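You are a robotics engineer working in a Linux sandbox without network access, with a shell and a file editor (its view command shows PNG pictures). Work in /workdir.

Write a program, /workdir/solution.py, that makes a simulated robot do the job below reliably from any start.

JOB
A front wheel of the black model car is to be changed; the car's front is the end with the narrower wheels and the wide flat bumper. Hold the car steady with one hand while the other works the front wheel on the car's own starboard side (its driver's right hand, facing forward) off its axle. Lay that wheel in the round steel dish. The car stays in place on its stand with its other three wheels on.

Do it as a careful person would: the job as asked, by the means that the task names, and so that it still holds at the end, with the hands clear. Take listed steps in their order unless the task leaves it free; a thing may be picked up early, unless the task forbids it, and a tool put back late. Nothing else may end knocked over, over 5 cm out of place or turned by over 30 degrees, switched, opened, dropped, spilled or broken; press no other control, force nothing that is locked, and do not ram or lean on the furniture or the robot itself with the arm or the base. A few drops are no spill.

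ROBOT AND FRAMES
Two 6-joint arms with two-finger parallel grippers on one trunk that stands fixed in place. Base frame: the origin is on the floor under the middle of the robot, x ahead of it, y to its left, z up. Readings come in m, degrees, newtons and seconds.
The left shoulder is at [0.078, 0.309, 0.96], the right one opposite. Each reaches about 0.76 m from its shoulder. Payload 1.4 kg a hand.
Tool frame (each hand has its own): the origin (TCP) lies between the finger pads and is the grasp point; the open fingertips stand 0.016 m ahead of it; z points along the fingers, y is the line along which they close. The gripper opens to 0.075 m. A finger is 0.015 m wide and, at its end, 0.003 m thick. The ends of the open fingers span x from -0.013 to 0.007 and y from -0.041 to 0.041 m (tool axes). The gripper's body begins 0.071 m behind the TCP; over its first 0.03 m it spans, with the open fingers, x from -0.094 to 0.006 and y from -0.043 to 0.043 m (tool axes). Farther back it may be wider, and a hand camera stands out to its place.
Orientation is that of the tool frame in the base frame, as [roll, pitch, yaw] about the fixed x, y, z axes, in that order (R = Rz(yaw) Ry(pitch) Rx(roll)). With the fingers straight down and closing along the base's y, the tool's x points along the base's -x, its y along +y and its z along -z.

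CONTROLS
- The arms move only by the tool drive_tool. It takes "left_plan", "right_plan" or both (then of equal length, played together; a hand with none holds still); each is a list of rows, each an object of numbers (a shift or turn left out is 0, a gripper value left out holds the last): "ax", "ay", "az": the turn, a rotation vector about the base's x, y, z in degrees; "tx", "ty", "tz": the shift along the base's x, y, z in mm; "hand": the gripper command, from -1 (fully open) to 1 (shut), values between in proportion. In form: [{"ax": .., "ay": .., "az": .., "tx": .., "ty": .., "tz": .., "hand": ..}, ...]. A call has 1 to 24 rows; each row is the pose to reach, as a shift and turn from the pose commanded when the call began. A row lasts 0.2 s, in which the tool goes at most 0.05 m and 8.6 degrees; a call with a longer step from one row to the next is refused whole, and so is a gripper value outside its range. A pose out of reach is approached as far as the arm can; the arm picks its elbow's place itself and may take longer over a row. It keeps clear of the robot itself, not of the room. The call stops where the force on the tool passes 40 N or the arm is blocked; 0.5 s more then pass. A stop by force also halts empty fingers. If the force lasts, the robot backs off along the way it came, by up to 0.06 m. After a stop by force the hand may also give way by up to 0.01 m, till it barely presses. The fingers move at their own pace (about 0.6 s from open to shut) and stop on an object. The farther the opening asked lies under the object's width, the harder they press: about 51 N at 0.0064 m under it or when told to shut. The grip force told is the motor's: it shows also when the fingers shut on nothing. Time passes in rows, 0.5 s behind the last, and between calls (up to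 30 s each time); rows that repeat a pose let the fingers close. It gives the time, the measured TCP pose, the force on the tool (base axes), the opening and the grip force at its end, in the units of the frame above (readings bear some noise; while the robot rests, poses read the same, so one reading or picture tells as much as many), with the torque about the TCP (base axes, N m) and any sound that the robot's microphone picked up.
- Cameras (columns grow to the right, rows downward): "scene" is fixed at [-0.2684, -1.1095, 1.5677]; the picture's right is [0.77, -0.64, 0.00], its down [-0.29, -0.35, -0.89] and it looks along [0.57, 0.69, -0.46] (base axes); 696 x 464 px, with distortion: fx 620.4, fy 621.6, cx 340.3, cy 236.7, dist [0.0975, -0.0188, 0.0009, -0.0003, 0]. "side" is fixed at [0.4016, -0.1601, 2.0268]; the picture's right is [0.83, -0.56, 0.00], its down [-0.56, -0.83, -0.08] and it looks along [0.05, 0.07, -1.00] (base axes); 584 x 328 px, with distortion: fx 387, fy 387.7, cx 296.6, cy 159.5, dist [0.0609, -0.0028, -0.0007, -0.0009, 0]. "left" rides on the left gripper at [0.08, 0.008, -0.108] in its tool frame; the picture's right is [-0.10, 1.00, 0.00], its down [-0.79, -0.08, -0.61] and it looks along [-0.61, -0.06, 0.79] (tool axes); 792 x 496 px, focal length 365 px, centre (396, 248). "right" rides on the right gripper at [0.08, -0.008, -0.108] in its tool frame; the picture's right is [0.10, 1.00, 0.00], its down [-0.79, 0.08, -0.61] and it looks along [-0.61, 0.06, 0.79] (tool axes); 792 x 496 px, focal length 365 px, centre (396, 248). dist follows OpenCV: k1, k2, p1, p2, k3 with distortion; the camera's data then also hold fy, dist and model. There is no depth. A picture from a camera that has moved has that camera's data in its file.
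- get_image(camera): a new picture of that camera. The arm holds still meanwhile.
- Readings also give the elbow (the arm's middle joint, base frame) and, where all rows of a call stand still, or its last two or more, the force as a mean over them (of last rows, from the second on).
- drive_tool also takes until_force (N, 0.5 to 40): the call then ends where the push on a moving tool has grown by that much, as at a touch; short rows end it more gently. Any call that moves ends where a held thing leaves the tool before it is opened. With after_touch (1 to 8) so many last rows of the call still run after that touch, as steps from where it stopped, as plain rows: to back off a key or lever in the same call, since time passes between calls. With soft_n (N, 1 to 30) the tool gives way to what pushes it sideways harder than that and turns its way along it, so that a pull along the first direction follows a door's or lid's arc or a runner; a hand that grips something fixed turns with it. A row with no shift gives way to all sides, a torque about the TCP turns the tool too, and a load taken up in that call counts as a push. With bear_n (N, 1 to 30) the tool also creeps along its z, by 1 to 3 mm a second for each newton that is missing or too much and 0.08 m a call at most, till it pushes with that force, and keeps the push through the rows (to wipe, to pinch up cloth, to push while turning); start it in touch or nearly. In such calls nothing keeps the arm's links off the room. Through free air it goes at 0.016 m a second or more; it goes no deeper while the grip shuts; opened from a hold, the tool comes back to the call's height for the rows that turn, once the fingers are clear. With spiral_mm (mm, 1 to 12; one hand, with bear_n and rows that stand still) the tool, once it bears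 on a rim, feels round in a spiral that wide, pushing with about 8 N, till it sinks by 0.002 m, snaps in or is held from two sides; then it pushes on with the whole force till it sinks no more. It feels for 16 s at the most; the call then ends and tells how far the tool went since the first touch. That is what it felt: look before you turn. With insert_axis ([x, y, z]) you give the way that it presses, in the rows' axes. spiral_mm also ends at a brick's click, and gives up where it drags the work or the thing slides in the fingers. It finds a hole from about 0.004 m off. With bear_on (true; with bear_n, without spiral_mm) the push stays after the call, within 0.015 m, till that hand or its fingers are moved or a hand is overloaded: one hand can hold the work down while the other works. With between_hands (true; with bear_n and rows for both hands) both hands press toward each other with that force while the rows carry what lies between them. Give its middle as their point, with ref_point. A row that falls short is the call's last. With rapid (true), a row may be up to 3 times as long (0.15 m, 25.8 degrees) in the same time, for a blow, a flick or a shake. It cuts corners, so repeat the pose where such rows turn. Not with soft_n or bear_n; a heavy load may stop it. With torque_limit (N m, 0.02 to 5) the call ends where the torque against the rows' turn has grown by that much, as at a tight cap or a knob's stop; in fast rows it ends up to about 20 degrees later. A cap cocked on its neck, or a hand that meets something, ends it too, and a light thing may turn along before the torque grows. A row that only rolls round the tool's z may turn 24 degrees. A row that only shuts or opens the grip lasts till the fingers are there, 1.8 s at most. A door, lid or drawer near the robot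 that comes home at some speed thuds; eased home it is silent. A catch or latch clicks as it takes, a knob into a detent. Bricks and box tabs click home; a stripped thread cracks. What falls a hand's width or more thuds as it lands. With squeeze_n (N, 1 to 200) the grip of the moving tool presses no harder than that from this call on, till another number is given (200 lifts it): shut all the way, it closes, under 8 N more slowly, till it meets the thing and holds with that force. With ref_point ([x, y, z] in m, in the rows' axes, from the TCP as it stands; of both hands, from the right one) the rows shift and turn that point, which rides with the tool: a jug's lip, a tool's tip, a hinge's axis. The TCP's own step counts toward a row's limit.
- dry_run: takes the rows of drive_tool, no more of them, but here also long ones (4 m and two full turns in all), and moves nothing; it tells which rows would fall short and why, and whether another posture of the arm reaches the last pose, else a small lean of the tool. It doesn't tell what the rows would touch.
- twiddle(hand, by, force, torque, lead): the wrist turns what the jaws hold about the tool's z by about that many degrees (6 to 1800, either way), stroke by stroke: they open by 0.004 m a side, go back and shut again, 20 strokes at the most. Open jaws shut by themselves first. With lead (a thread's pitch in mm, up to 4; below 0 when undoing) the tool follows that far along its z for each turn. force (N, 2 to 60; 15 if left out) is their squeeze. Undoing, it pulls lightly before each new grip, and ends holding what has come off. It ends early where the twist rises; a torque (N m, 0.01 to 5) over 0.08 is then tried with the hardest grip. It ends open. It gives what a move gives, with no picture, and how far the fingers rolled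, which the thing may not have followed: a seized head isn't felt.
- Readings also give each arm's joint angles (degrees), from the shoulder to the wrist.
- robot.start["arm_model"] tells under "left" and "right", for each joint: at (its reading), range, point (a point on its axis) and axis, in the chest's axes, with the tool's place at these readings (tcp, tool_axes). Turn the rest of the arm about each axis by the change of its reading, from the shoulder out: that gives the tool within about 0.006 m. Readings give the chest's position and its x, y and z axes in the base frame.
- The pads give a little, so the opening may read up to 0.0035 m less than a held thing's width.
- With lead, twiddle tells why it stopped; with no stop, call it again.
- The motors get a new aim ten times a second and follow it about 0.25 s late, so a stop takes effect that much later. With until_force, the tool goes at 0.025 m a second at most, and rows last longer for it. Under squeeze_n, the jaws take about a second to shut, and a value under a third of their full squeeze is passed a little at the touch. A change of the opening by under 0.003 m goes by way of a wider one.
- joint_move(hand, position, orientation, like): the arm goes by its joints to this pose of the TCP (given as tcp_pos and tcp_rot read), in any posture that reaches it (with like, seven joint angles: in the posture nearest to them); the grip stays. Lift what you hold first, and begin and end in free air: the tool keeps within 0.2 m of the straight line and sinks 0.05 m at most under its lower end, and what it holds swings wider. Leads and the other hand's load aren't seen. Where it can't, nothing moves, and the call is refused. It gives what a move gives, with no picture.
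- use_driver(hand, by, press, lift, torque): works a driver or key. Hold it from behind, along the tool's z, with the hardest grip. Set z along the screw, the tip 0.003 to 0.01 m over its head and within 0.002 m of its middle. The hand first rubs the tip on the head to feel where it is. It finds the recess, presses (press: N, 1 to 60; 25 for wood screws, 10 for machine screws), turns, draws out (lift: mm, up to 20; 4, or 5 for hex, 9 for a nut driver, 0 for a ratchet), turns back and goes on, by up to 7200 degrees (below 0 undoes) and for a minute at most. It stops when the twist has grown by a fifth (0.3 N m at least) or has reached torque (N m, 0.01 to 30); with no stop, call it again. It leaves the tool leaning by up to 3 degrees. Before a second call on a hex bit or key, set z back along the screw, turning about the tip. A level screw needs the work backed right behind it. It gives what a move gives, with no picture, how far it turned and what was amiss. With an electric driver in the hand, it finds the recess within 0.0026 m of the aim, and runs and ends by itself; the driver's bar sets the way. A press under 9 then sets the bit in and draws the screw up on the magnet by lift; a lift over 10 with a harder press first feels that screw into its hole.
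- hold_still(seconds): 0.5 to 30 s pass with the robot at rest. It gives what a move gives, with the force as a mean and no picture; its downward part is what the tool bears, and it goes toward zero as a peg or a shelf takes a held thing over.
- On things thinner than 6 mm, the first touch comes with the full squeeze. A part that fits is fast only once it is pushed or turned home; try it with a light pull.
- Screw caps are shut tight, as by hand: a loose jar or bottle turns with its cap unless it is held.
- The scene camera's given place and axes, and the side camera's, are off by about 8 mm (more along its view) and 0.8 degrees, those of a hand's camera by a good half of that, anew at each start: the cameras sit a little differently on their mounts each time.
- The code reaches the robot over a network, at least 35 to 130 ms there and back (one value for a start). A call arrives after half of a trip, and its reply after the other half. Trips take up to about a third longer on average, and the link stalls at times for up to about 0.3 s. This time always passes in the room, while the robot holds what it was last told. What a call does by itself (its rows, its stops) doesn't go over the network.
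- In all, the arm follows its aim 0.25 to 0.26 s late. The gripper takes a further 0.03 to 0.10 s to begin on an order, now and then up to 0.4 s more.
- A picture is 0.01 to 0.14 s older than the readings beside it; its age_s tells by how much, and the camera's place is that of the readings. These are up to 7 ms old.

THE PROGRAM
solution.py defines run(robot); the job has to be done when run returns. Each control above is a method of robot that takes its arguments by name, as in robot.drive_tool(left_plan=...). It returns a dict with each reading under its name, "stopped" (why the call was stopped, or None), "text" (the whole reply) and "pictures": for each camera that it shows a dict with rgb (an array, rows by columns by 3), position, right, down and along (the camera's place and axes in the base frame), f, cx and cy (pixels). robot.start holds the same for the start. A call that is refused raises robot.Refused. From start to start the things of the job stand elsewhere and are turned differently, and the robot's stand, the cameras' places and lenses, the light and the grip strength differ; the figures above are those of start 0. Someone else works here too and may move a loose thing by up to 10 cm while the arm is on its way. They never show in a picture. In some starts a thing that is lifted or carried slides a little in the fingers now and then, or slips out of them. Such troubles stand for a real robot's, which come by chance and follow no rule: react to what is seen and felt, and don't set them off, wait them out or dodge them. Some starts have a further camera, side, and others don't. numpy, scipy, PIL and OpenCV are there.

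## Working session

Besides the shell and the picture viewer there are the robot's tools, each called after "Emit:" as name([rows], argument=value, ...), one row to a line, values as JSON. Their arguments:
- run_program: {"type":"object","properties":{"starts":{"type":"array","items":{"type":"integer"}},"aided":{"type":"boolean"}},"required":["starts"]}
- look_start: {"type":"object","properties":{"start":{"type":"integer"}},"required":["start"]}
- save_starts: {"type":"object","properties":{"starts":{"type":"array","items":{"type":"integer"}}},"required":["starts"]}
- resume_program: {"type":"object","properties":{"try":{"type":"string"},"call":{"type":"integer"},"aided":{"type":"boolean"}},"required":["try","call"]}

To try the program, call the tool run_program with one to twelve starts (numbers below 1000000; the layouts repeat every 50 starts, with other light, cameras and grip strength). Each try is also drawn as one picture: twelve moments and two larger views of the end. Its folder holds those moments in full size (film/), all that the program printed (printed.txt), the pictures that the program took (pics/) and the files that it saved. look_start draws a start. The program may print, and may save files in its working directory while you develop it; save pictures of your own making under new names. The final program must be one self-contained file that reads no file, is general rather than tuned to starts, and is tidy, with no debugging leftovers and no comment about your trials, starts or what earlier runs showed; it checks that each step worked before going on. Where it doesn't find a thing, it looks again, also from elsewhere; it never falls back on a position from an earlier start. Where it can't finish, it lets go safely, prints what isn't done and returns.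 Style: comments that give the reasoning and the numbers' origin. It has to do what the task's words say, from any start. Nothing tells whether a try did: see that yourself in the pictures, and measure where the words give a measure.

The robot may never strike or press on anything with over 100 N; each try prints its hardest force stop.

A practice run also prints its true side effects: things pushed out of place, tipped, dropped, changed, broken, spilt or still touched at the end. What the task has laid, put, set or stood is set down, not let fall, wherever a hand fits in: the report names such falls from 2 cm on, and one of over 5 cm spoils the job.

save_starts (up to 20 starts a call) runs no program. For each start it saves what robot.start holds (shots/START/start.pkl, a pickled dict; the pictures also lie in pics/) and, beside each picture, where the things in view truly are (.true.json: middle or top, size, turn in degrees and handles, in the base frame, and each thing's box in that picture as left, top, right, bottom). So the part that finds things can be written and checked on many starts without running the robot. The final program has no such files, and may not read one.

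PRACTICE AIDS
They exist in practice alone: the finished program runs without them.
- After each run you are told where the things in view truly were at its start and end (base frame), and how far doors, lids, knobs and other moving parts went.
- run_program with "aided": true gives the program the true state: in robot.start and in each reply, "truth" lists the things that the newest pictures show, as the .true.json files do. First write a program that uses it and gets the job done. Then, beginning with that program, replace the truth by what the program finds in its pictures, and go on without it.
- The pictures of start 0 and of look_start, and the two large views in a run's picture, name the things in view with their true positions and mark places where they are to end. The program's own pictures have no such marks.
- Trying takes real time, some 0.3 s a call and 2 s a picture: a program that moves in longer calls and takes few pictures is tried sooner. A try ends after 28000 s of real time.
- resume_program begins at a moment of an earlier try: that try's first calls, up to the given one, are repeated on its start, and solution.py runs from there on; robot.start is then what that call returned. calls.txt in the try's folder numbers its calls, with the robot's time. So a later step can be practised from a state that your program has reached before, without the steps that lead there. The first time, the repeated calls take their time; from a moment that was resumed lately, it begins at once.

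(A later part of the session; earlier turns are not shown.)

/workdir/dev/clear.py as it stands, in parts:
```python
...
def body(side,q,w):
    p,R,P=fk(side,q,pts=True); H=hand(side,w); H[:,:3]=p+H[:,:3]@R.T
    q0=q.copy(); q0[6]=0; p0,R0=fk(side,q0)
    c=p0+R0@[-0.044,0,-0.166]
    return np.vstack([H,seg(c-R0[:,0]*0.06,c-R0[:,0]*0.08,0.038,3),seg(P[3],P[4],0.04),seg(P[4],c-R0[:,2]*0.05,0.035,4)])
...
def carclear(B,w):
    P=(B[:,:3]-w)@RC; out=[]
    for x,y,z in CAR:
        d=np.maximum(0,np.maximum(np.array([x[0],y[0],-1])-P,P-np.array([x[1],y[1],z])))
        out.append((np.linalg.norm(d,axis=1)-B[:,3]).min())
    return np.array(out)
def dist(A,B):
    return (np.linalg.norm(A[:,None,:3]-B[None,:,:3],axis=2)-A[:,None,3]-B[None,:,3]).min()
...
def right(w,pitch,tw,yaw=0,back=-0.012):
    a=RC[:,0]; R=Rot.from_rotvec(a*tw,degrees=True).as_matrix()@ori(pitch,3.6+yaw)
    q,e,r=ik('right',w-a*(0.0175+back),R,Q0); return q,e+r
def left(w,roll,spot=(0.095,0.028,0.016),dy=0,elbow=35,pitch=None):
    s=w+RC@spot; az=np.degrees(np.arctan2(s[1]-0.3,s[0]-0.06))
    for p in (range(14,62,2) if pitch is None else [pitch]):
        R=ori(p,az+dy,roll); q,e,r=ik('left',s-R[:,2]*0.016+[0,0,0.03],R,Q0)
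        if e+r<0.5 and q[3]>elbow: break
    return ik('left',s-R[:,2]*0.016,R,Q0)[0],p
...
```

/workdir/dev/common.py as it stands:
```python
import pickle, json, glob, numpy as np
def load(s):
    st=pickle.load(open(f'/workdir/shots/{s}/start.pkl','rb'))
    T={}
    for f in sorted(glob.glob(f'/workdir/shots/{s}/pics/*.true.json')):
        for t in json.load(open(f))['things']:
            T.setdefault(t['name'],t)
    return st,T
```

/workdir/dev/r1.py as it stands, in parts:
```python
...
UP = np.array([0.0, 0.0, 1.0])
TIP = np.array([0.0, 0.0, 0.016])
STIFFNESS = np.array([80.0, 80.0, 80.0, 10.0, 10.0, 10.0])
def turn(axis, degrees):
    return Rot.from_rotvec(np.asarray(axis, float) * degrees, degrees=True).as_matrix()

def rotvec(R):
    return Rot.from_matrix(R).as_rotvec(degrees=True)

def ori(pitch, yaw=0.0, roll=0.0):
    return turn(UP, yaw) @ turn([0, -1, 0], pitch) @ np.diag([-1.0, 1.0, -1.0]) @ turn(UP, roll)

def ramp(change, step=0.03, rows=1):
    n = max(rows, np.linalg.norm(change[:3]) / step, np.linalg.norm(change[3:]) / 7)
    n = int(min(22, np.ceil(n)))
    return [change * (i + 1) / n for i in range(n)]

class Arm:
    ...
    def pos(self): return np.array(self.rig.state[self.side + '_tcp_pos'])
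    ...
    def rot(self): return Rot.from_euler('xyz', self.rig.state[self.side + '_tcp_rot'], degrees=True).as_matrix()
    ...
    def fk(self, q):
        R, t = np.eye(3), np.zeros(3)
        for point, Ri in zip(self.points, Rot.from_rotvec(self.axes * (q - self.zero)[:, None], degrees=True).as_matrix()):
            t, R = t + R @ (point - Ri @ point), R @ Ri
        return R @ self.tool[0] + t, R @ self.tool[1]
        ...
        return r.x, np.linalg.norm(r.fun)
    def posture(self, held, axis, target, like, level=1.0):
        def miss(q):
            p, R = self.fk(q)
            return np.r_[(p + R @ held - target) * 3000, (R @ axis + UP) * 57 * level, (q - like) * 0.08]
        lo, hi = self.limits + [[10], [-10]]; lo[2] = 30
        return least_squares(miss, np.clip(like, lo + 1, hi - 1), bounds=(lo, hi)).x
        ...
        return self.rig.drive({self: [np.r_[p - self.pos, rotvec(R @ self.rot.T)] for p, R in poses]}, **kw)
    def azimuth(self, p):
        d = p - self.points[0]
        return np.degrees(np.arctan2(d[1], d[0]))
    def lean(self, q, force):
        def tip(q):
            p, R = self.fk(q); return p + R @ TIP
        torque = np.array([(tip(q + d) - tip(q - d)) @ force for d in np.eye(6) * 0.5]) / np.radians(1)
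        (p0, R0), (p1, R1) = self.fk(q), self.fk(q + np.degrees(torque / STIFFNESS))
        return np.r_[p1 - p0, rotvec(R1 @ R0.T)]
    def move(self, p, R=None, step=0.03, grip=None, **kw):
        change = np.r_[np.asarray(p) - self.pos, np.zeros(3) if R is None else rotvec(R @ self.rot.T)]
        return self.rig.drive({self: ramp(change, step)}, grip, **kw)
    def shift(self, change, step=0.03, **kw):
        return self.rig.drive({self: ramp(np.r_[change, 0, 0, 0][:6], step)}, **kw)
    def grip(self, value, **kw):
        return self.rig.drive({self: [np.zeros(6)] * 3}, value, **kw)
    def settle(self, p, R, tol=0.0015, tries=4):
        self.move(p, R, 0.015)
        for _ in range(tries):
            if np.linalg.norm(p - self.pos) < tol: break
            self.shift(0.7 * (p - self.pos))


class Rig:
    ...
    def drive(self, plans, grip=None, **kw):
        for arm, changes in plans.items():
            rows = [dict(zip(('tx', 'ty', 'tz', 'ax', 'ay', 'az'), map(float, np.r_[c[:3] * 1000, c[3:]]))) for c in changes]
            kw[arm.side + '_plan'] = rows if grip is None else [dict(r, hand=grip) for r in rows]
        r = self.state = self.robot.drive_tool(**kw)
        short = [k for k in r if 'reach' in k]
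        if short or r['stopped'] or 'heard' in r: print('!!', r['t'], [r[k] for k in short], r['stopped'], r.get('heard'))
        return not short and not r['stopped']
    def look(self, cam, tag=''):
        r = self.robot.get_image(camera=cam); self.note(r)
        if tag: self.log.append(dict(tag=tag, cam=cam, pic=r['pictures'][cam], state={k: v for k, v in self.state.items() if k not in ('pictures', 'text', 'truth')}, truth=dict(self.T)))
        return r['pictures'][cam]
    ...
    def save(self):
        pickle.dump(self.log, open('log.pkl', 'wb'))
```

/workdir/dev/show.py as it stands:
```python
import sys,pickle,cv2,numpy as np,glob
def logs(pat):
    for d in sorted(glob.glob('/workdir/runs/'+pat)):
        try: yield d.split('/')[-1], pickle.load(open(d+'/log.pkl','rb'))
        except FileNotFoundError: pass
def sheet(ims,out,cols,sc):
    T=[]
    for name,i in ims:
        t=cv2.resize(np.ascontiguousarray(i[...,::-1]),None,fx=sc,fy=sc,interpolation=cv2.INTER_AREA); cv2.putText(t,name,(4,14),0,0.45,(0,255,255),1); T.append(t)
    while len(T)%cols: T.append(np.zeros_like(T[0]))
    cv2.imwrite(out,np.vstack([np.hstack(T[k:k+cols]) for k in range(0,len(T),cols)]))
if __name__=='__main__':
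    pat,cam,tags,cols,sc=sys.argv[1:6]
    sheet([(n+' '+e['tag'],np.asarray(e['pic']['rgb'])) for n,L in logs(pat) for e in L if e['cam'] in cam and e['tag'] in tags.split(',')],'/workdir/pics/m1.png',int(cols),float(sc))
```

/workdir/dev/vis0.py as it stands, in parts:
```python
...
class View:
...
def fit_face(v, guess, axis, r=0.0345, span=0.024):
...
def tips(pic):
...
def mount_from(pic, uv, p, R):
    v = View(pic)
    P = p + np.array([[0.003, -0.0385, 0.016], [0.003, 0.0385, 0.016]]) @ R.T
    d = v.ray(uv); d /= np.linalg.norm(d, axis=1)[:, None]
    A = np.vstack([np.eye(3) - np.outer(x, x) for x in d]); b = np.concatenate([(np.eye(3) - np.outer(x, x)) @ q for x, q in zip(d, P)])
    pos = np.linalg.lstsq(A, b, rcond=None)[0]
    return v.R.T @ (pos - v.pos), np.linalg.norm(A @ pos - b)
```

View /workdir/pics/m1.png

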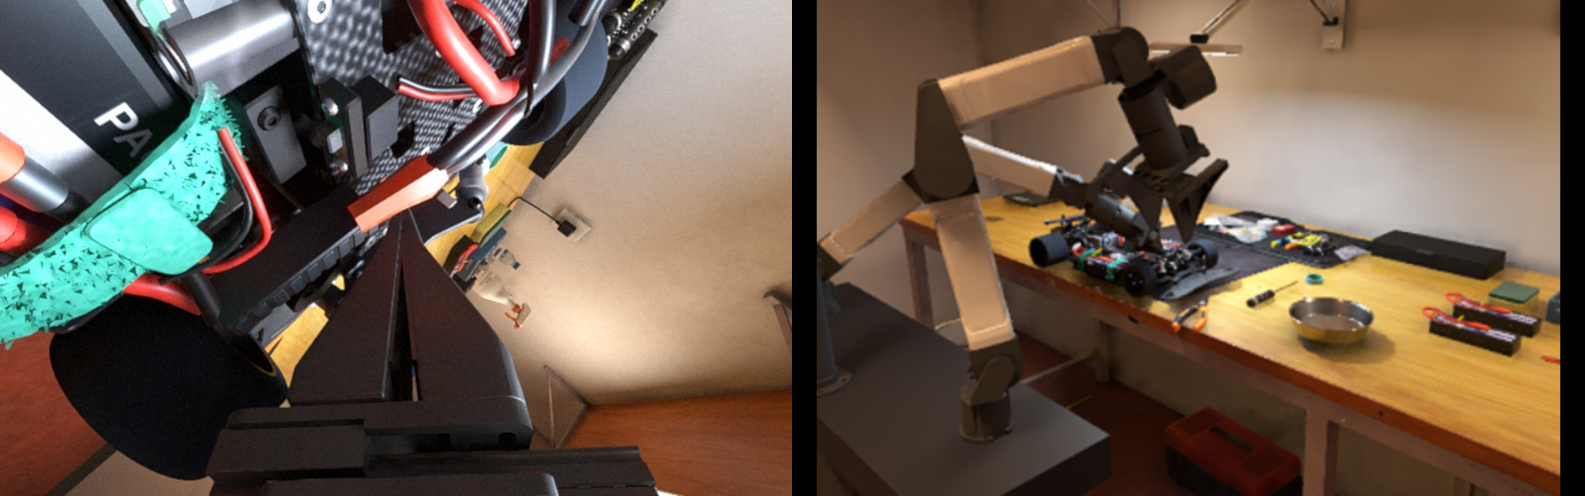

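```bash
cd /workdir; cat dev/r1.py dev/vis0.py - > solution.py <<'E'
def run(robot):
    np.set_printoptions(precision=0, suppress=True)
    g = Rig(robot); L = g.left
    w = np.array(g.T['model car']['centre']) + [-.106, -.116, -.04]
    RC = turn(UP, 3.6); a = RC[:, 0]
    g.right.move([0.25, -0.55, 1.0], ori(10, -50)); L.move([0.33, 0.13, 1.11], ori(26, -8))
    for pitch, roll in [(42, 90), (38, -108), (46, 70)]:
        spot = w + RC @ [0.088, 0.024, 0.016]
        RL = ori(pitch, L.azimuth(spot), roll)
        tcp = spot - RL @ TIP
        L.move(tcp - RL[:, 2] * 0.10 + UP * 0.06, ori(pitch, L.azimuth(spot), 0), grip=1)
        L.move(tcp - RL[:, 2] * 0.10 + UP * 0.06, RL); g.look('left', 'a')
        L.move(tcp - RL[:, 2] * 0.02 + UP * 0.03, RL); g.look('left', 'a'); L.move(tcp + UP * 0.015, RL); L.move(tcp - UP * 0.012, RL, 0.005)
        q = L.joints; print(roll, q)
        now = np.zeros(6)
        for N in range(5, 18, 2):
            new = L.lean(q, RC @ [0.25, -0.15, -1] * N); ok = L.shift(new - now, 0.012); now = new
            print(f'N{N} {np.linalg.norm(new[:3]):.3f} {np.linalg.norm(new[3:]):.0f}', (L.pos + L.rot @ TIP - w) @ RC * 1000, L.force)
            if N == 5: g.look('left', 'a'); g.look('scene', 'a')
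            if not ok: now *= 0; break
        L.shift(-now * 0.9); L.move(tcp + UP * 0.025, RL); L.move(tcp - RL[:, 2] * 0.10 + UP * 0.06, RL)
    g.save()
E
```

```text
(no output)
```

Emit:
run_program(starts=[41], aided=true)

```text
start 41: the program ran to its end; ended at 56 s after 51 calls; force stops 3, the hardest at 40 N; side effects: car is still touched; picture: runs/014_start41/film.png
truly, at the start (base frame, m): model car middle [0.634, 0.019, 0.936], turned -90.0 degrees; right front axle middle [0.522, -0.098, 0.896], turned to -0.0 degrees (shut 0.0, open 360.0); steel parts dish middle [0.655, -0.466, 0.871], turned 108.0 degrees; front wheel middle [0.528, -0.097, 0.896], turned -86.0 degrees; right steering knuckle middle [0.534, -0.097, 0.896], turned to 0.0 degrees (shut -14.0, open 14.0); pliers middle [0.546, -0.227, 0.857], turned -153.0 degrees; body clip middle [0.581, -0.146, 0.914], turned -65.0 degrees; red battery lead middle [0.544, -0.021, 0.908]; right rear axle middle [0.508, 0.194, 0.901], turned to -0.0 degrees (shut 0.0, open 360.0); rear wheel middle [0.512, 0.194, 0.901], turned -86.0 degrees; black battery lead middle [0.55, -0.021, 0.909]; right body post middle [0.585, -0.145, 0.909], turned to -0.0 degrees (shut -90.0, open 90.0); pliers handle middle [0.539, -0.258, 0.858], turned to 0.0 degrees (shut 0.0, open 32.0); right front battery strap middle [0.549, -0.01, 0.895], turned -90.0 degrees; right battery plug middle [0.544, 0.01, 0.907], turned 3.0 degrees; right rear battery strap middle [0.543, 0.083, 0.896], turned -90.0 degrees
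truly, at the end (base frame, m): model car middle [0.636, 0.019, 0.936], turned -90.0 degrees; steel parts dish middle [0.655, -0.466, 0.871], turned 108.0 degrees; black battery lead middle [0.552, -0.022, 0.909]; red battery lead middle [0.546, -0.022, 0.907]; right front battery strap middle [0.55, -0.011, 0.895], turned -90.0 degrees; car power switch middle [0.591, -0.014, 0.915], slid to -0.0 (shut 0.0, open 0.004); right battery plug middle [0.546, 0.009, 0.907], turned 4.0 degrees; pack A connector middle [0.544, 0.033, 0.907], turned to -0.0 degrees (shut 0.0, open 40.0); battery pack middle [0.539, 0.047, 0.9], turned -86.0 degrees; front wheel middle [0.53, -0.098, 0.896], turned -86.0 degrees; cooling fan middle [0.623, 0.035, 0.916], turned to 0.0 degrees (shut 0.0, open 360.0); car stand middle [0.622, 0.018, 0.863], turned -90.0 degrees; right rear battery strap middle [0.544, 0.082, 0.896], turned -90.0 degrees; right body post middle [0.588, -0.146, 0.909], turned to -0.0 degrees (shut -90.0, open 90.0); pinion gear middle [0.574, 0.117, 0.91], turned to 0.2 degrees (shut 0.0, open 360.0); body clip middle [0.677, -0.137, 0.914], turned -144.0 degrees
truly, parts that move: right front axle turns from 0 (shut) to 360 (open) degrees: -0 at the start, -0 to -0 on the way, 0 at the end; right steering knuckle turns from -14 (shut) to 14 (open) degrees: 0 at the start, 0 to 0 on the way, 0 at the end; right rear axle turns from 0 (shut) to 360 (open) degrees: -0 at the start, -0 to -0 on the way, -0 at the end; right body post turns from -90 (shut) to 90 (open) degrees: -0 at the start, -0 to -0 on the way, -0 at the end; pliers handle turns from 0 (shut) to 32 (open) degrees: 0 at the start, 0 to 0 on the way, 0 at the end; pack A connector turns from 0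 (shut) to 40 (open) degrees: -0 at the start, -0 to -0 on the way, -0 at the end; spur gear turns from 0 (shut) to 360 (open) degrees: 0 at the start, 0 to 0 on the way, 0 at the end; pinion gear turns from 0 (shut) to 360 (open) degrees: -0 at the start, -0 to 0.2 on the way, 0.2 at the end
 22.  4.] [-8.  5.  9.]
!! 21.1 [] stopped in row 2 (left hand): the arm was blocked (hand on something outside); the commanded pose is now the measured one None
N11 0.102 15 [94. 20. 11.] [ 3. -3.  1.]
!! 26.0 ["row 4 (row 4: the arm can't take that pose from this posture; short by 0.002 m and 7.0 degrees)"] None None
!! 26.8 ["row 1 (row 1: the arm can't take that pose from this posture; short by 0.001 m and 5.0 degrees)"] None None
!! 27.7 ["row 1 (row 1: the arm can't take that pose from this posture; short by 0.003 m and 4.0 degrees)"] None None
!! 28.7 ["row 1 (row 1: the arm can't take that pose from this posture; short by 0.004 m and 4.0 degrees)"] None None
!! 29.5 ["row 1 (row 1: the arm can't take that pose from this posture; short by 0.004 m and 4.0 degrees)"] None None
-108 [ 38.  53.  17.  66.  94. -52.]
N5 0.037 6 [ 28.  67. 120.] [-2.  2.  0.]
N7 0.051 9 [ 23.  69. 103.] [-1.  0.  1.]
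N9 0.066 11 [18. 73. 86.] [ 3. -4.  0.]
N11 0.080 14 [14. 74. 75.] [-1. -0. -0.]
N13 0.094 16 [10. 77. 62.] [-3.  4. -1.]
N15 0.107 19 [-1. 83. 33.] [-4.  3. -2.]
N17 0.121 21 [-2. 85. 35.] [-6.  4. -1.]
!! 39.9 ["row 1 (row 1: the arm can't take that pose from this posture; short by 0.004 m and 5.0 degrees)"] None None
!! 40.8 ["row 1 (row 1: the arm can't take that pose from this posture; short by 0.002 m and 4.0 degrees)"] None None
!! 44.2 ['row 3 (row 3: joint 3 at its end (1 is at the shoulder); short by 0.002 m and 7.0 degrees)'] None None
!! 45.2 [] stopped in row 2 (left hand): the arm was blocked; the commanded pose is now the measured one None
!! 47.0 [] stopped in row 6 (left hand): the arm was blocked (hand on something outside); the commanded pose is now the measured one None
!! 48.4 [] stopped in row 4 (left hand): the arm was blocked (hand on something outside); the commanded pose is now the measured one None
70 [ 38.  66.  16.  67.  96. -40.]
N5 0.029 4 [38. 71. 26.] [-30.  21.   5.]
!! 52.8 [] stopped in row 1 (left hand): the force on the tool passed its limit at 40 N (the readings are from after the stop); the commanded pose is now the measured one None
N7 0.041 6 [38. 76. 18.] [-32.  24.  -4.]
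!! 55.1 [] stopped in row 2 (left hand): the force on the tool passed its limit at 40 N (the readings are from after the stop); the commanded pose is now the measured one None
!! 56.2 [] stopped in row 3 (left hand): the force on the tool passed its limit at 40 N (the readings are from after the stop); the commanded pose is now the measured one None
```

```bash
cd /workdir; head -12 runs/014_start41/printed.txt | cut -c1-200;  python - <<'E'
import sys; sys.path.insert(0,'dev')
from show import *
L=pickle.load(open('runs/014_start41/log.pkl','rb'))
sheet([(str(i),cv2.resize(np.asarray(e['pic']['rgb']),(792,496))) for i,e in enumerate(L[:4])],'pics/m1.png',4,0.5)
for e in L[:3]: print(e['state']['left_joint angles'],e['state']['left_tcp_pos'])
E
```

```text
!! 7.5 ["row 9 (row 9: the arm can't take that pose from this posture; short by 0.011 m and 1.0 degrees)"] None None
90 [ 38.  58.  47.  32.  93. -87.]
N5 0.047 7 [90. 23.  5.] [-11.   7.   4.]
N7 0.066 10 [90. 22.  5.] [0. 0. 8.]
N9 0.084 13 [89. 22.  4.] [-8.  5.  9.]
!! 21.1 [] stopped in row 2 (left hand): the arm was blocked (hand on something outside); the commanded pose is now the measured one None
N11 0.102 15 [94. 20. 11.] [ 3. -3.  1.]
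!! 26.0 ["row 4 (row 4: the arm can't take that pose from this posture; short by 0.002 m and 7.0 degrees)"] None None
!! 26.8 ["row 1 (row 1: the arm can't take that pose from this posture; short by 0.001 m and 5.0 degrees)"] None None
!! 27.7 ["row 1 (row 1: the arm can't take that pose from this posture; short by 0.003 m and 4.0 degrees)"] None None
!! 28.7 ["row 1 (row 1: the arm can't take that pose from this posture; short by 0.004 m and 4.0 degrees)"] None None
!! 29.5 ["row 1 (row 1: the arm can't take that pose from this posture; short by 0.004 m and 4.0 degrees)"] None None
[38.1, 42.9, 0.0, 42.5, 55.2, 92.0, -86.1] [0.5533, -0.024, 1.0465]
[38.3, 50.8, 0.0, 45.3, 39.5, 92.6, -86.7] [0.5933, -0.0562, 0.9885]
[38.1, 58.6, 0.0, 46.5, 33.0, 92.8, -86.9] [0.6074, -0.0629, 0.913]
```

View /workdir/pics/m1.png

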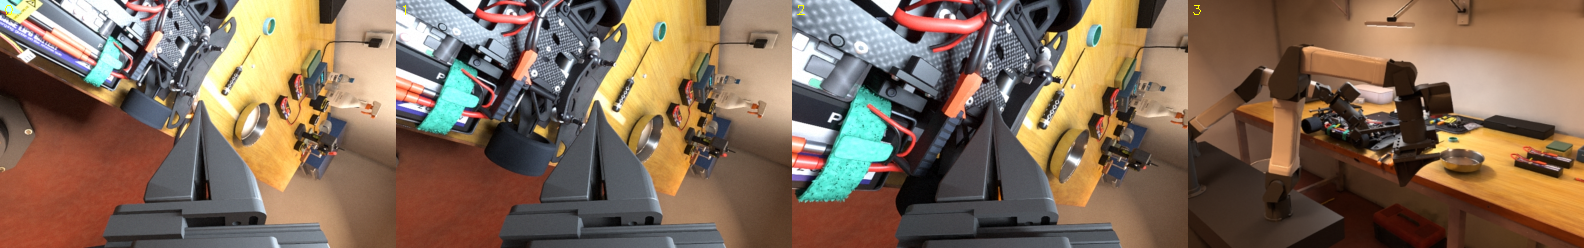

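```bash
cd /workdir; python - <<'E'
s=open('dev/r1.py').read()
i=s.index('    def posture('); j=s.index('    def azimuth(')
s=s[:i]+'''    def posture(self, target, R, point=np.zeros(3), start=None):
        def miss(q):
            p, Q = self.fk(q)
            return np.r_[(p + Q @ point - target) * 5000, rotvec(Q @ R.T)]
        lo, hi = self.limits + [[6], [-6]]; lo[2] = 35
        return least_squares(miss, np.clip(self.joints if start is None else start, lo + 1, hi - 1), bounds=(lo, hi)).x
    def travel(self, target, R, point=np.zeros(3), step=0.03, grip=None):
        here, R0 = self.pos + self.rot @ point, self.rot
        swing = rotvec(self.fk(self.posture(target, R, point))[1] @ R0.T)
        q, rows = self.joints, []
        for c in ramp(np.r_[target - here, swing], step):
            q = self.posture(here + c[:3], turn(c[3:], 1) @ R0, point, q)
            p, Q = self.fk(q)
            rows.append(np.r_[p - self.pos, rotvec(Q @ R0.T)])
        return self.rig.drive({self: rows}, grip)
'''+s[j:]
s=s.replace('/ 7)','/ 6)').replace('min(22,','min(24,')
open('dev/r1.py','w').write(s)
E
cat dev/r1.py dev/vis0.py - > solution.py <<'E'
def run(robot):
    np.set_printoptions(precision=0, suppress=True)
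    g = Rig(robot); L = g.left
    w = np.array(g.T['model car']['centre']) + [-.106, -.116, -.04]
    RC = turn(UP, 3.6); a = RC[:, 0]
    g.right.travel([0.31, -0.40, 1.11], ori(26, -5)); L.travel([0.33, 0.13, 1.11], ori(26, -8), grip=1)
    for Y, XS in ((0.013, (0.045, 0.064, 0.08, 0.103, 0.125, 0.142)), (0.032, (0.155, 0.142, 0.125, 0.103, 0.08, 0.064, 0.05))):
      for X in XS:
        spot = w + RC @ [X, Y, 0.016]
        RL = ori(22, L.azimuth(spot), 60)
        L.travel(spot + UP * 0.04, RL, TIP); L.travel(spot + UP * 0.02, RL, TIP); L.travel(spot - UP * 0.008, RL, TIP, 0.005)
        g.look('left', f'p'); print(X, Y, (L.pos + L.rot @ TIP - w) @ RC * 1000, L.force, g.T['model car']['centre'][:2])
        L.shift(UP * 0.045)
    g.save()
E
```

```text
(no output)
```

Emit:
run_program(starts=[25], aided=true)

```text
start 25: the program ran to its end; ended at 72 s after 67 calls; force stops 0; side effects: none; picture: runs/015_start25/film.png
truly, at the start (base frame, m): model car middle [0.534, 0.119, 0.936], turned -90.0 degrees; steel parts dish middle [0.474, -0.369, 0.871], turned 14.0 degrees; pack A connector middle [0.443, 0.134, 0.907], turned to -0.0 degrees (shut 0.0, open 40.0); right rear battery strap middle [0.443, 0.183, 0.896], turned -90.0 degrees; right battery plug middle [0.444, 0.11, 0.907], turned 4.0 degrees; battery pack middle [0.438, 0.148, 0.9], turned -86.0 degrees; red battery lead middle [0.444, 0.079, 0.908]; right front battery strap middle [0.449, 0.09, 0.895], turned -90.0 degrees; rear wheel middle [0.412, 0.294, 0.901], turned -86.0 degrees; black battery lead middle [0.45, 0.079, 0.909]; pinion gear middle [0.473, 0.218, 0.91], turned to -0.0 degrees (shut 0.0, open 360.0); spur gear middle [0.468, 0.251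, 0.906], turned to 0.0 degrees (shut 0.0, open 360.0); front wheel middle [0.428, 0.003, 0.896], turned -86.0 degrees; pliers middle [0.446, -0.127, 0.857], turned -153.0 degrees; car power switch middle [0.49, 0.087, 0.915], slid to 0.0 (shut 0.0, open 0.004); body clip middle [0.481, -0.046, 0.914], turned -65.0 degrees
truly, at the end (base frame, m): model car middle [0.535, 0.119, 0.936], turned -90.0 degrees; steel parts dish middle [0.474, -0.369, 0.871], turned 14.0 degrees; black battery lead middle [0.451, 0.078, 0.909]; car power switch middle [0.49, 0.086, 0.915], slid to 0.0 (shut 0.0, open 0.004); red battery lead middle [0.445, 0.078, 0.908]; right front battery strap middle [0.449, 0.089, 0.895], turned -90.0 degrees; right battery plug middle [0.445, 0.109, 0.907], turned 4.0 degrees; front wheel middle [0.429, 0.002, 0.896], turned -86.0 degrees; body clip middle [0.482, -0.047, 0.914], turned -65.0 degrees; right body post middle [0.486, -0.045, 0.909], turned to -0.0 degrees (shut -90.0, open 90.0); pack A connector middle [0.443, 0.134, 0.907], turned to -0.0 degrees (shut 0.0, open 40.0); cooling fan middle [0.522, 0.135, 0.916], turned to 0.0 degrees (shut 0.0, open 360.0); battery pack middle [0.438, 0.148, 0.9], turned -86.0 degrees; car stand middle [0.522, 0.118, 0.863], turned -90.0 degrees; body clip middle [0.575, -0.037, 0.914], turned -144.0 degrees; left body post middle [0.577, -0.041, 0.909], turned to -0.0 degrees (shut -90.0, open 90.0)
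truly, parts that move: pack A connector turns from 0 (shut) to 40 (open) degrees: -0 at the start, -0 to -0 on the way, -0 at the end; pinion gear turns from 0 (shut) to 360 (open) degrees: -0 at the start, -0 to -0 on the way, -0 at the end; spur gear turns from 0 (shut) to 360 (open) degrees: 0 at the start, 0 to 0 on the way, 0 at the end; car power switch slides from 0 (shut) to 4 (open) mm: 0 at the start, 0 to 0 on the way, 0 at the end; cooling fan turns from 0 (shut) to 360 (open) degrees: 0 at the start, 0 to 0 on the way, 0 at the end; right body post turns from -90 (shut) to 90 (open) degrees: -0 at the start, -0 to -0 on the way, -0 at the end; left body post turns from -90 (shut) to 90 (open) degrees: -0 at the start, -0 to -0 on the way, -0 at the end; left steering knuckle turns from -14 (shut) to 14 (open) degrees: 0 at the start, 0 to 0 on the way, 0 at the end
0.045 0.013 [45. 13.  7.] [0. 1. 2.] [0.534, 0.119]
0.064 0.013 [65. 14. 23.] [-1. -0.  6.] [0.534, 0.119]
0.08 0.013 [81. 14. 21.] [ 4. -3.  8.] [0.534, 0.119]
0.103 0.013 [102.  14.  23.] [ 5. -4.  7.] [0.535, 0.119]
0.125 0.013 [127.  13.  25.] [-1.  0.  2.] [0.535, 0.119]
!! 31.6 ["row 2 (row 2: the arm can't take that pose from this posture; short by 0.02 m and 0.0 degrees)"] None None
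0.142 0.013 [144.  13.  19.] [0. 0. 2.] [0.535, 0.119]
!! 37.0 ["row 2 (row 2: the arm can't take that pose from this posture; short by 0.022 m and 0.0 degrees)"] None None
0.155 0.032 [157.  32.  25.] [-2.  0.  1.] [0.535, 0.119]
!! 42.3 ["row 2 (row 2: the arm can't take that pose from this posture; short by 0.021 m and 0.0 degrees)"] None None
0.142 0.032 [143.  30.  24.] [ 2. -1.  4.] [0.535, 0.119]
!! 47.4 ["row 2 (row 2: the arm can't take that pose from this posture; short by 0.022 m and 0.0 degrees)"] None None
0.125 0.032 [124.  32.  21.] [ 6. -3.  4.] [0.535, 0.119]
0.103 0.032 [104.  32.  21.] [ 1. -2.  2.] [0.535, 0.119]
0.08 0.032 [80. 31. 20.] [ 5. -4.  5.] [0.535, 0.119]
0.064 0.032 [65. 31. 24.] [ 4. -3.  6.] [0.535, 0.119]
0.05 0.032 [50. 31. 10.] [ 6. -3.  2.] [0.535, 0.119]
```

```bash
cd /workdir/dev; cat > /tmp/c.py <<'E'
import sys; sys.path.insert(0,'/workdir/dev')
from clear import *
np.set_printoptions(precision=0,suppress=True,linewidth=200)
RS=[(76,20),(82,20),(82,10),(82,40),(88,20)]
for spot in [(0.05,0.018,0.005),(0.085,0.025,0.016)]:
  for xy in [(0.528,-0.097),(0.528,0.003),(0.428,-0.097)]:
    w=np.r_[xy,0.896]; print(spot,xy)
    BR=[body('right',right(w,*r)[0],0.075) for r in RS]
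    for roll in (-110,40,55,70):
        q,p=left(w,roll,spot); B=body('left',q,0)
        print('  roll',roll,'pitch',p,'car',carclear(B,w)*1000,'arm',np.array([dist(B,b) for b in BR])*1000)
E
python /tmp/c.py
```

```text
(0.05, 0.018, 0.005) (0.528, -0.097)
  roll -110 pitch 32 car [  1.  83.  36.   0.  27.  47.   7.  20. 126.] arm [ 0. 12. 15.  8. 20.]
  roll 40 pitch 44 car [ 12. 108.  62.   9.  86.  65.   3.  17. 113.] arm [3. 4. 4. 3. 2.]
  roll 55 pitch 42 car [ 15. 108.  64.  11.  68.  47.   0.  15. 113.] arm [-3.  3.  3.  4.  3.]
  roll 70 pitch 40 car [ 13. 107.  65.  11.  55.  36.   0.  16. 120.] arm [-10.  -1.   0.   2.   3.]
(0.05, 0.018, 0.005) (0.528, 0.003)
  roll -110 pitch 22 car [  8.  89.  41.   0.  36.  58.   9.  17. 142.] arm [16. 21. 26. 24. 26.]
  roll 40 pitch 32 car [ 24. 108.  65.  17.  93.  78.   5.  11. 132.] arm [ 6.  9. 14.  9. 14.]
  roll 55 pitch 30 car [ 28. 106.  67.  21.  78.  60.   6.   8. 132.] arm [ 8. 10. 14.  7. 14.]
  roll 70 pitch 28 car [ 25. 106.  69.  19.  66.  50.   1.   8. 139.] arm [ 5. 10.  8.  5. 17.]
(0.05, 0.018, 0.005) (0.428, -0.097)
  roll -110 pitch 16 car [  8.  72.  39.   2.  33.  51.  13.  15. 140.] arm [26. 36. 38. 33. 38.]
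  roll 40 pitch 28 car [ 25. 103.  62.  18.  65.  46.   9.  10. 123.] arm [15. 21. 22. 19. 23.]
  roll 55 pitch 26 car [ 23. 103.  65.  16.  52.  37.   6.   7. 130.] arm [10. 20. 22. 14. 24.]
  roll 70 pitch 24 car [ 22. 103.  69.  14.  49.  43.   2.   9. 143.] arm [ 4.  6.  7.  4. 14.]
(0.085, 0.025, 0.016) (0.528, -0.097)
  roll -110 pitch 38 car [ 10.  64.  22.   0.  13.  30.  35.  29. 118.] arm [22. 34. 37. 35. 40.]
  roll 40 pitch 50 car [  7.  75.  41.   6.  61.  39.  27.  18. 106.] arm [21. 23. 24. 22. 24.]
  roll 55 pitch 48 car [ 13.  74.  46.   4.  44.  23.  24.  18. 104.] arm [15. 22. 26. 18. 24.]
  roll 70 pitch 46 car [ 11.  75.  48.   4.  35.  15.  19.  19. 109.] arm [ 5. 12. 16.  7. 21.]
(0.085, 0.025, 0.016) (0.528, 0.003)
  roll -110 pitch 28 car [ 13.  65.  31.   0.  27.  43.  38.  26. 133.] arm [42. 45. 50. 42. 47.]
  roll 40 pitch 38 car [ 25.  75.  48.  13.  71.  55.  31.  13. 124.] arm [29. 32. 37. 28. 34.]
  roll 55 pitch 36 car [ 23.  74.  52.  16.  58.  37.  32.  13. 122.] arm [31. 34. 37. 30. 36.]
  roll 70 pitch 34 car [ 21.  73.  54.  14.  51.  31.  31.  14. 129.] arm [24. 35. 36. 28. 38.]
(0.085, 0.025, 0.016) (0.428, -0.097)
  roll -110 pitch 22 car [ 23.  58.  27.   2.  20.  31.  46.  25. 128.] arm [51. 61. 64. 60. 61.]
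  roll 40 pitch 32 car [ 23.  70.  49.  14.  45.  24.  41.  16. 115.] arm [44. 47. 50. 44. 47.]
  roll 55 pitch 30 car [ 22.  69.  51.  13.  39.  21.  39.  16. 121.] arm [40. 48. 52. 42. 50.]
  roll 70 pitch 28 car [ 21.  70.  49.  11.  45.  33.  33.  16. 133.] arm [21. 33. 35. 30. 43.]
```

```bash
cd /workdir; python - <<'E'
s=open('dev/r1.py').read()
i=s.index('    def lean('); j=s.index('    def move(')
s=s[:i]+'''    def give(self, q, force):
        def tip(q):
            p, R = self.fk(q); return p + R @ TIP
        torque = np.array([(tip(q + d) - tip(q - d)) @ force for d in np.eye(6) * 0.5]) / np.radians(1)
        return np.degrees(torque / STIFFNESS)
    def between(self, q0, q1):
        (p0, R0), (p1, R1) = self.fk(q0), self.fk(q1)
        return np.r_[p1 - p0, rotvec(R1 @ R0.T)]
'''+s[j:]
open('dev/r1.py','w').write(s)
E
cat > dev/job1.py <<'E'
def run(robot):
    np.set_printoptions(precision=3, suppress=True)
    g = Rig(robot)
    try: job(g)
    finally: g.save()

def job(g):
    L, Rr = g.left, g.right
    RC = turn(UP, 3.6); a = RC[:, 0]
    L.travel([0.36, 0.17, 1.08], ori(55)); Rr.travel([0.36, -0.17, 1.08], ori(55))
    m = {}
    for arm in (L, Rr):
        pic = g.look(arm.side, 'cal'); m[arm], e = mount_from(pic, tips(pic), arm.pos, arm.rot)
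    L.travel([0.33, 0.13, 1.11], ori(26, -8)); g.look('left', 'survey')
    Rr.travel([0.31, -0.40, 1.11], ori(26, -5)); g.look('right', 'survey')
    w = np.array(g.T['model car']['centre']) + [-.106, -.116, -.04]
    R = turn(a, 14) @ ori(82, 3.6)
    face = w - a * 0.0175
    Rr.travel(face - a * 0.065 + UP * 0.12, R); Rr.travel(face - a * 0.06, R)
    face, sc = fit_face(View(g.look('right', 'wheel0'), m[Rr]), face, a)
    Rr.settle(face - a * 0.04, R, 0.003)
    face, sc = fit_face(View(g.look('right', 'wheel1'), m[Rr]), face, a, span=0.008)
    spot = w + RC @ [0.09, 0.025, 0.016]
    RL = L.fk(L.posture(spot + UP * 0.02, ori(24, L.azimuth(spot), 62), TIP))[1]
    L.travel(spot - RL[:, 2] * 0.08 + UP * 0.05, RL, TIP, grip=1); g.look('left', 'hover1')
    L.travel(spot - RL[:, 2] * 0.025 + UP * 0.025, RL, TIP); g.look('left', 'hover2')
    L.travel(spot + UP * 0.015, RL, TIP, 0.01); L.travel(spot - UP * 0.003, RL, TIP, 0.005)
    q0 = L.joints; q1 = q0 + L.give(q0, -UP * 4); L.shift(L.between(q0, q1), 0.008)
    q = L.joints; tip0 = L.pos + L.rot @ TIP
    F = RC @ [0.5, -0.15, -1]
    N = min(15, 6.7 / np.abs(L.give(q, F)).max())
    g.look('left', 'pressed')
    for back in (0.022, 0.004, -0.012):
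        Rr.settle(face - a * back, R)
        face, sc = fit_face(View(g.look('right', 'wheel'), m[Rr]), face, a, span=0.008)
    q2 = q + L.give(q, F * N); L.shift(L.between(q1, q2), 0.015)
    print('L', q.round(), ((tip0 - spot) * 1000).round(), round(N), L.force, 'face', ((face - (w - a * 0.0175)) * 1000).round(), round(sc, 2))
    Rr.grip(1); g.look('right', 'gripped')
    held, axis = Rr.rot.T @ (face + a * 0.0175 - Rr.pos), Rr.rot.T @ a
    p0 = Rr.pos; out = []
    for i in range(10):
        Rr.shift(-a * 0.003); out.append((round(3 * (i + 1) + (Rr.pos - p0) @ a * 1000), round(Rr.force @ a)))
        if 'heard' in g.state: break
    else: print('STUCK', out); return
    g.look('scene'); print(out, 'car', ((np.array(g.T['model car']['centre']) + [-.106, -.116, -.04] - w) * 1000).round(), g.T['model car']['yaw'])
    Rr.move(p0 - a * 0.045 + UP * 0.003, step=0.01); g.look('right', 'pulled')
    L.shift(L.between(q2, q), 0.02); L.travel(tip0 + UP * 0.04 - RL[:, 2] * 0.01, RL, TIP); L.travel(spot - RL[:, 2] * 0.08 + UP * 0.07, RL, TIP); L.travel([0.33, 0.13, 1.11], ori(26, -8)); g.look('left', 'after')
    dz = face[2] - 0.896
    Rr.shift(UP * 0.045)
    for k in range(3):
        d = np.array(g.T['steel parts dish']['centre']); goal = np.r_[d[:2], 0.945 + dz]
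        flat = ori(0, Rr.azimuth(goal), -90) @ Rot.align_vectors([UP], [axis])[0].as_matrix()
        here = Rr.pos + Rr.rot @ held
        if k and np.linalg.norm((goal - here)[:2]) < 0.008: break
        Rr.travel(goal, flat, held)
        g.look('right', 'dish'); print('over', ((Rr.pos + Rr.rot @ held - goal) * 1000).round(), Rr.width)
        if Rr.width < 0.03: g.look('scene', 'lost'); Rr.travel([0.33, -0.25, 1.11], ori(26, 0), grip=-1); g.look('right', 'lost'); print(g.T['front wheel']); return
    Rr.travel(np.r_[d[:2], 0.905 + dz], flat, held, 0.01); g.look('right', 'low')
    z = Rr.pos[2]
    for i in range(1, 8):
        Rr.shift(-UP * 0.01, 0.005)
        if Rr.pos[2] - (z - 0.01 * i) > 0.018: break
    g.look('right', 'down'); print('down', i, g.T['front wheel']['centre'], g.T['front wheel']['tilt'])
    Rr.grip(-1); Rr.shift(-Rr.rot[:, 2] * 0.05 + UP * 0.015, 0.01); g.look('right', 'released')
    Rr.travel(Rr.pos + [-0.05, 0, 0.05], Rr.rot); Rr.travel([0.31, -0.40, 1.11], ori(26, -5)); g.look('right', 'end')
    print('end', g.T['front wheel']['centre'], g.T['front wheel']['tilt'], g.T['steel parts dish']['centre'])
E
cat dev/r1.py dev/vis0.py dev/job1.py > solution.py; python - <<'E'
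import sys; sys.path.insert(0,'/workdir/dev')
from common import load
from collections import defaultdict
D=defaultdict(list)
for s in range(50): D[tuple(load(s)[1]['model car']['centre'][:2])].append(s)
for k in sorted(D): print(k,D[k])
E
```

```text
(0.534, 0.019) [2, 6, 8, 10, 24, 27, 31, 42]
(0.534, 0.069) [7, 14, 20, 32, 37, 39, 40]
(0.534, 0.119) [25]
(0.584, 0.019) [0, 22, 26, 35, 48]
(0.584, 0.069) [3, 9, 12, 16, 17, 19, 23, 29, 30, 34, 43, 45, 46]
(0.584, 0.119) [1, 13, 18, 38, 49]
(0.634, 0.019) [41]
(0.634, 0.069) [4, 5, 11, 28, 36, 44, 47]
(0.634, 0.119) [15, 21, 33]
```

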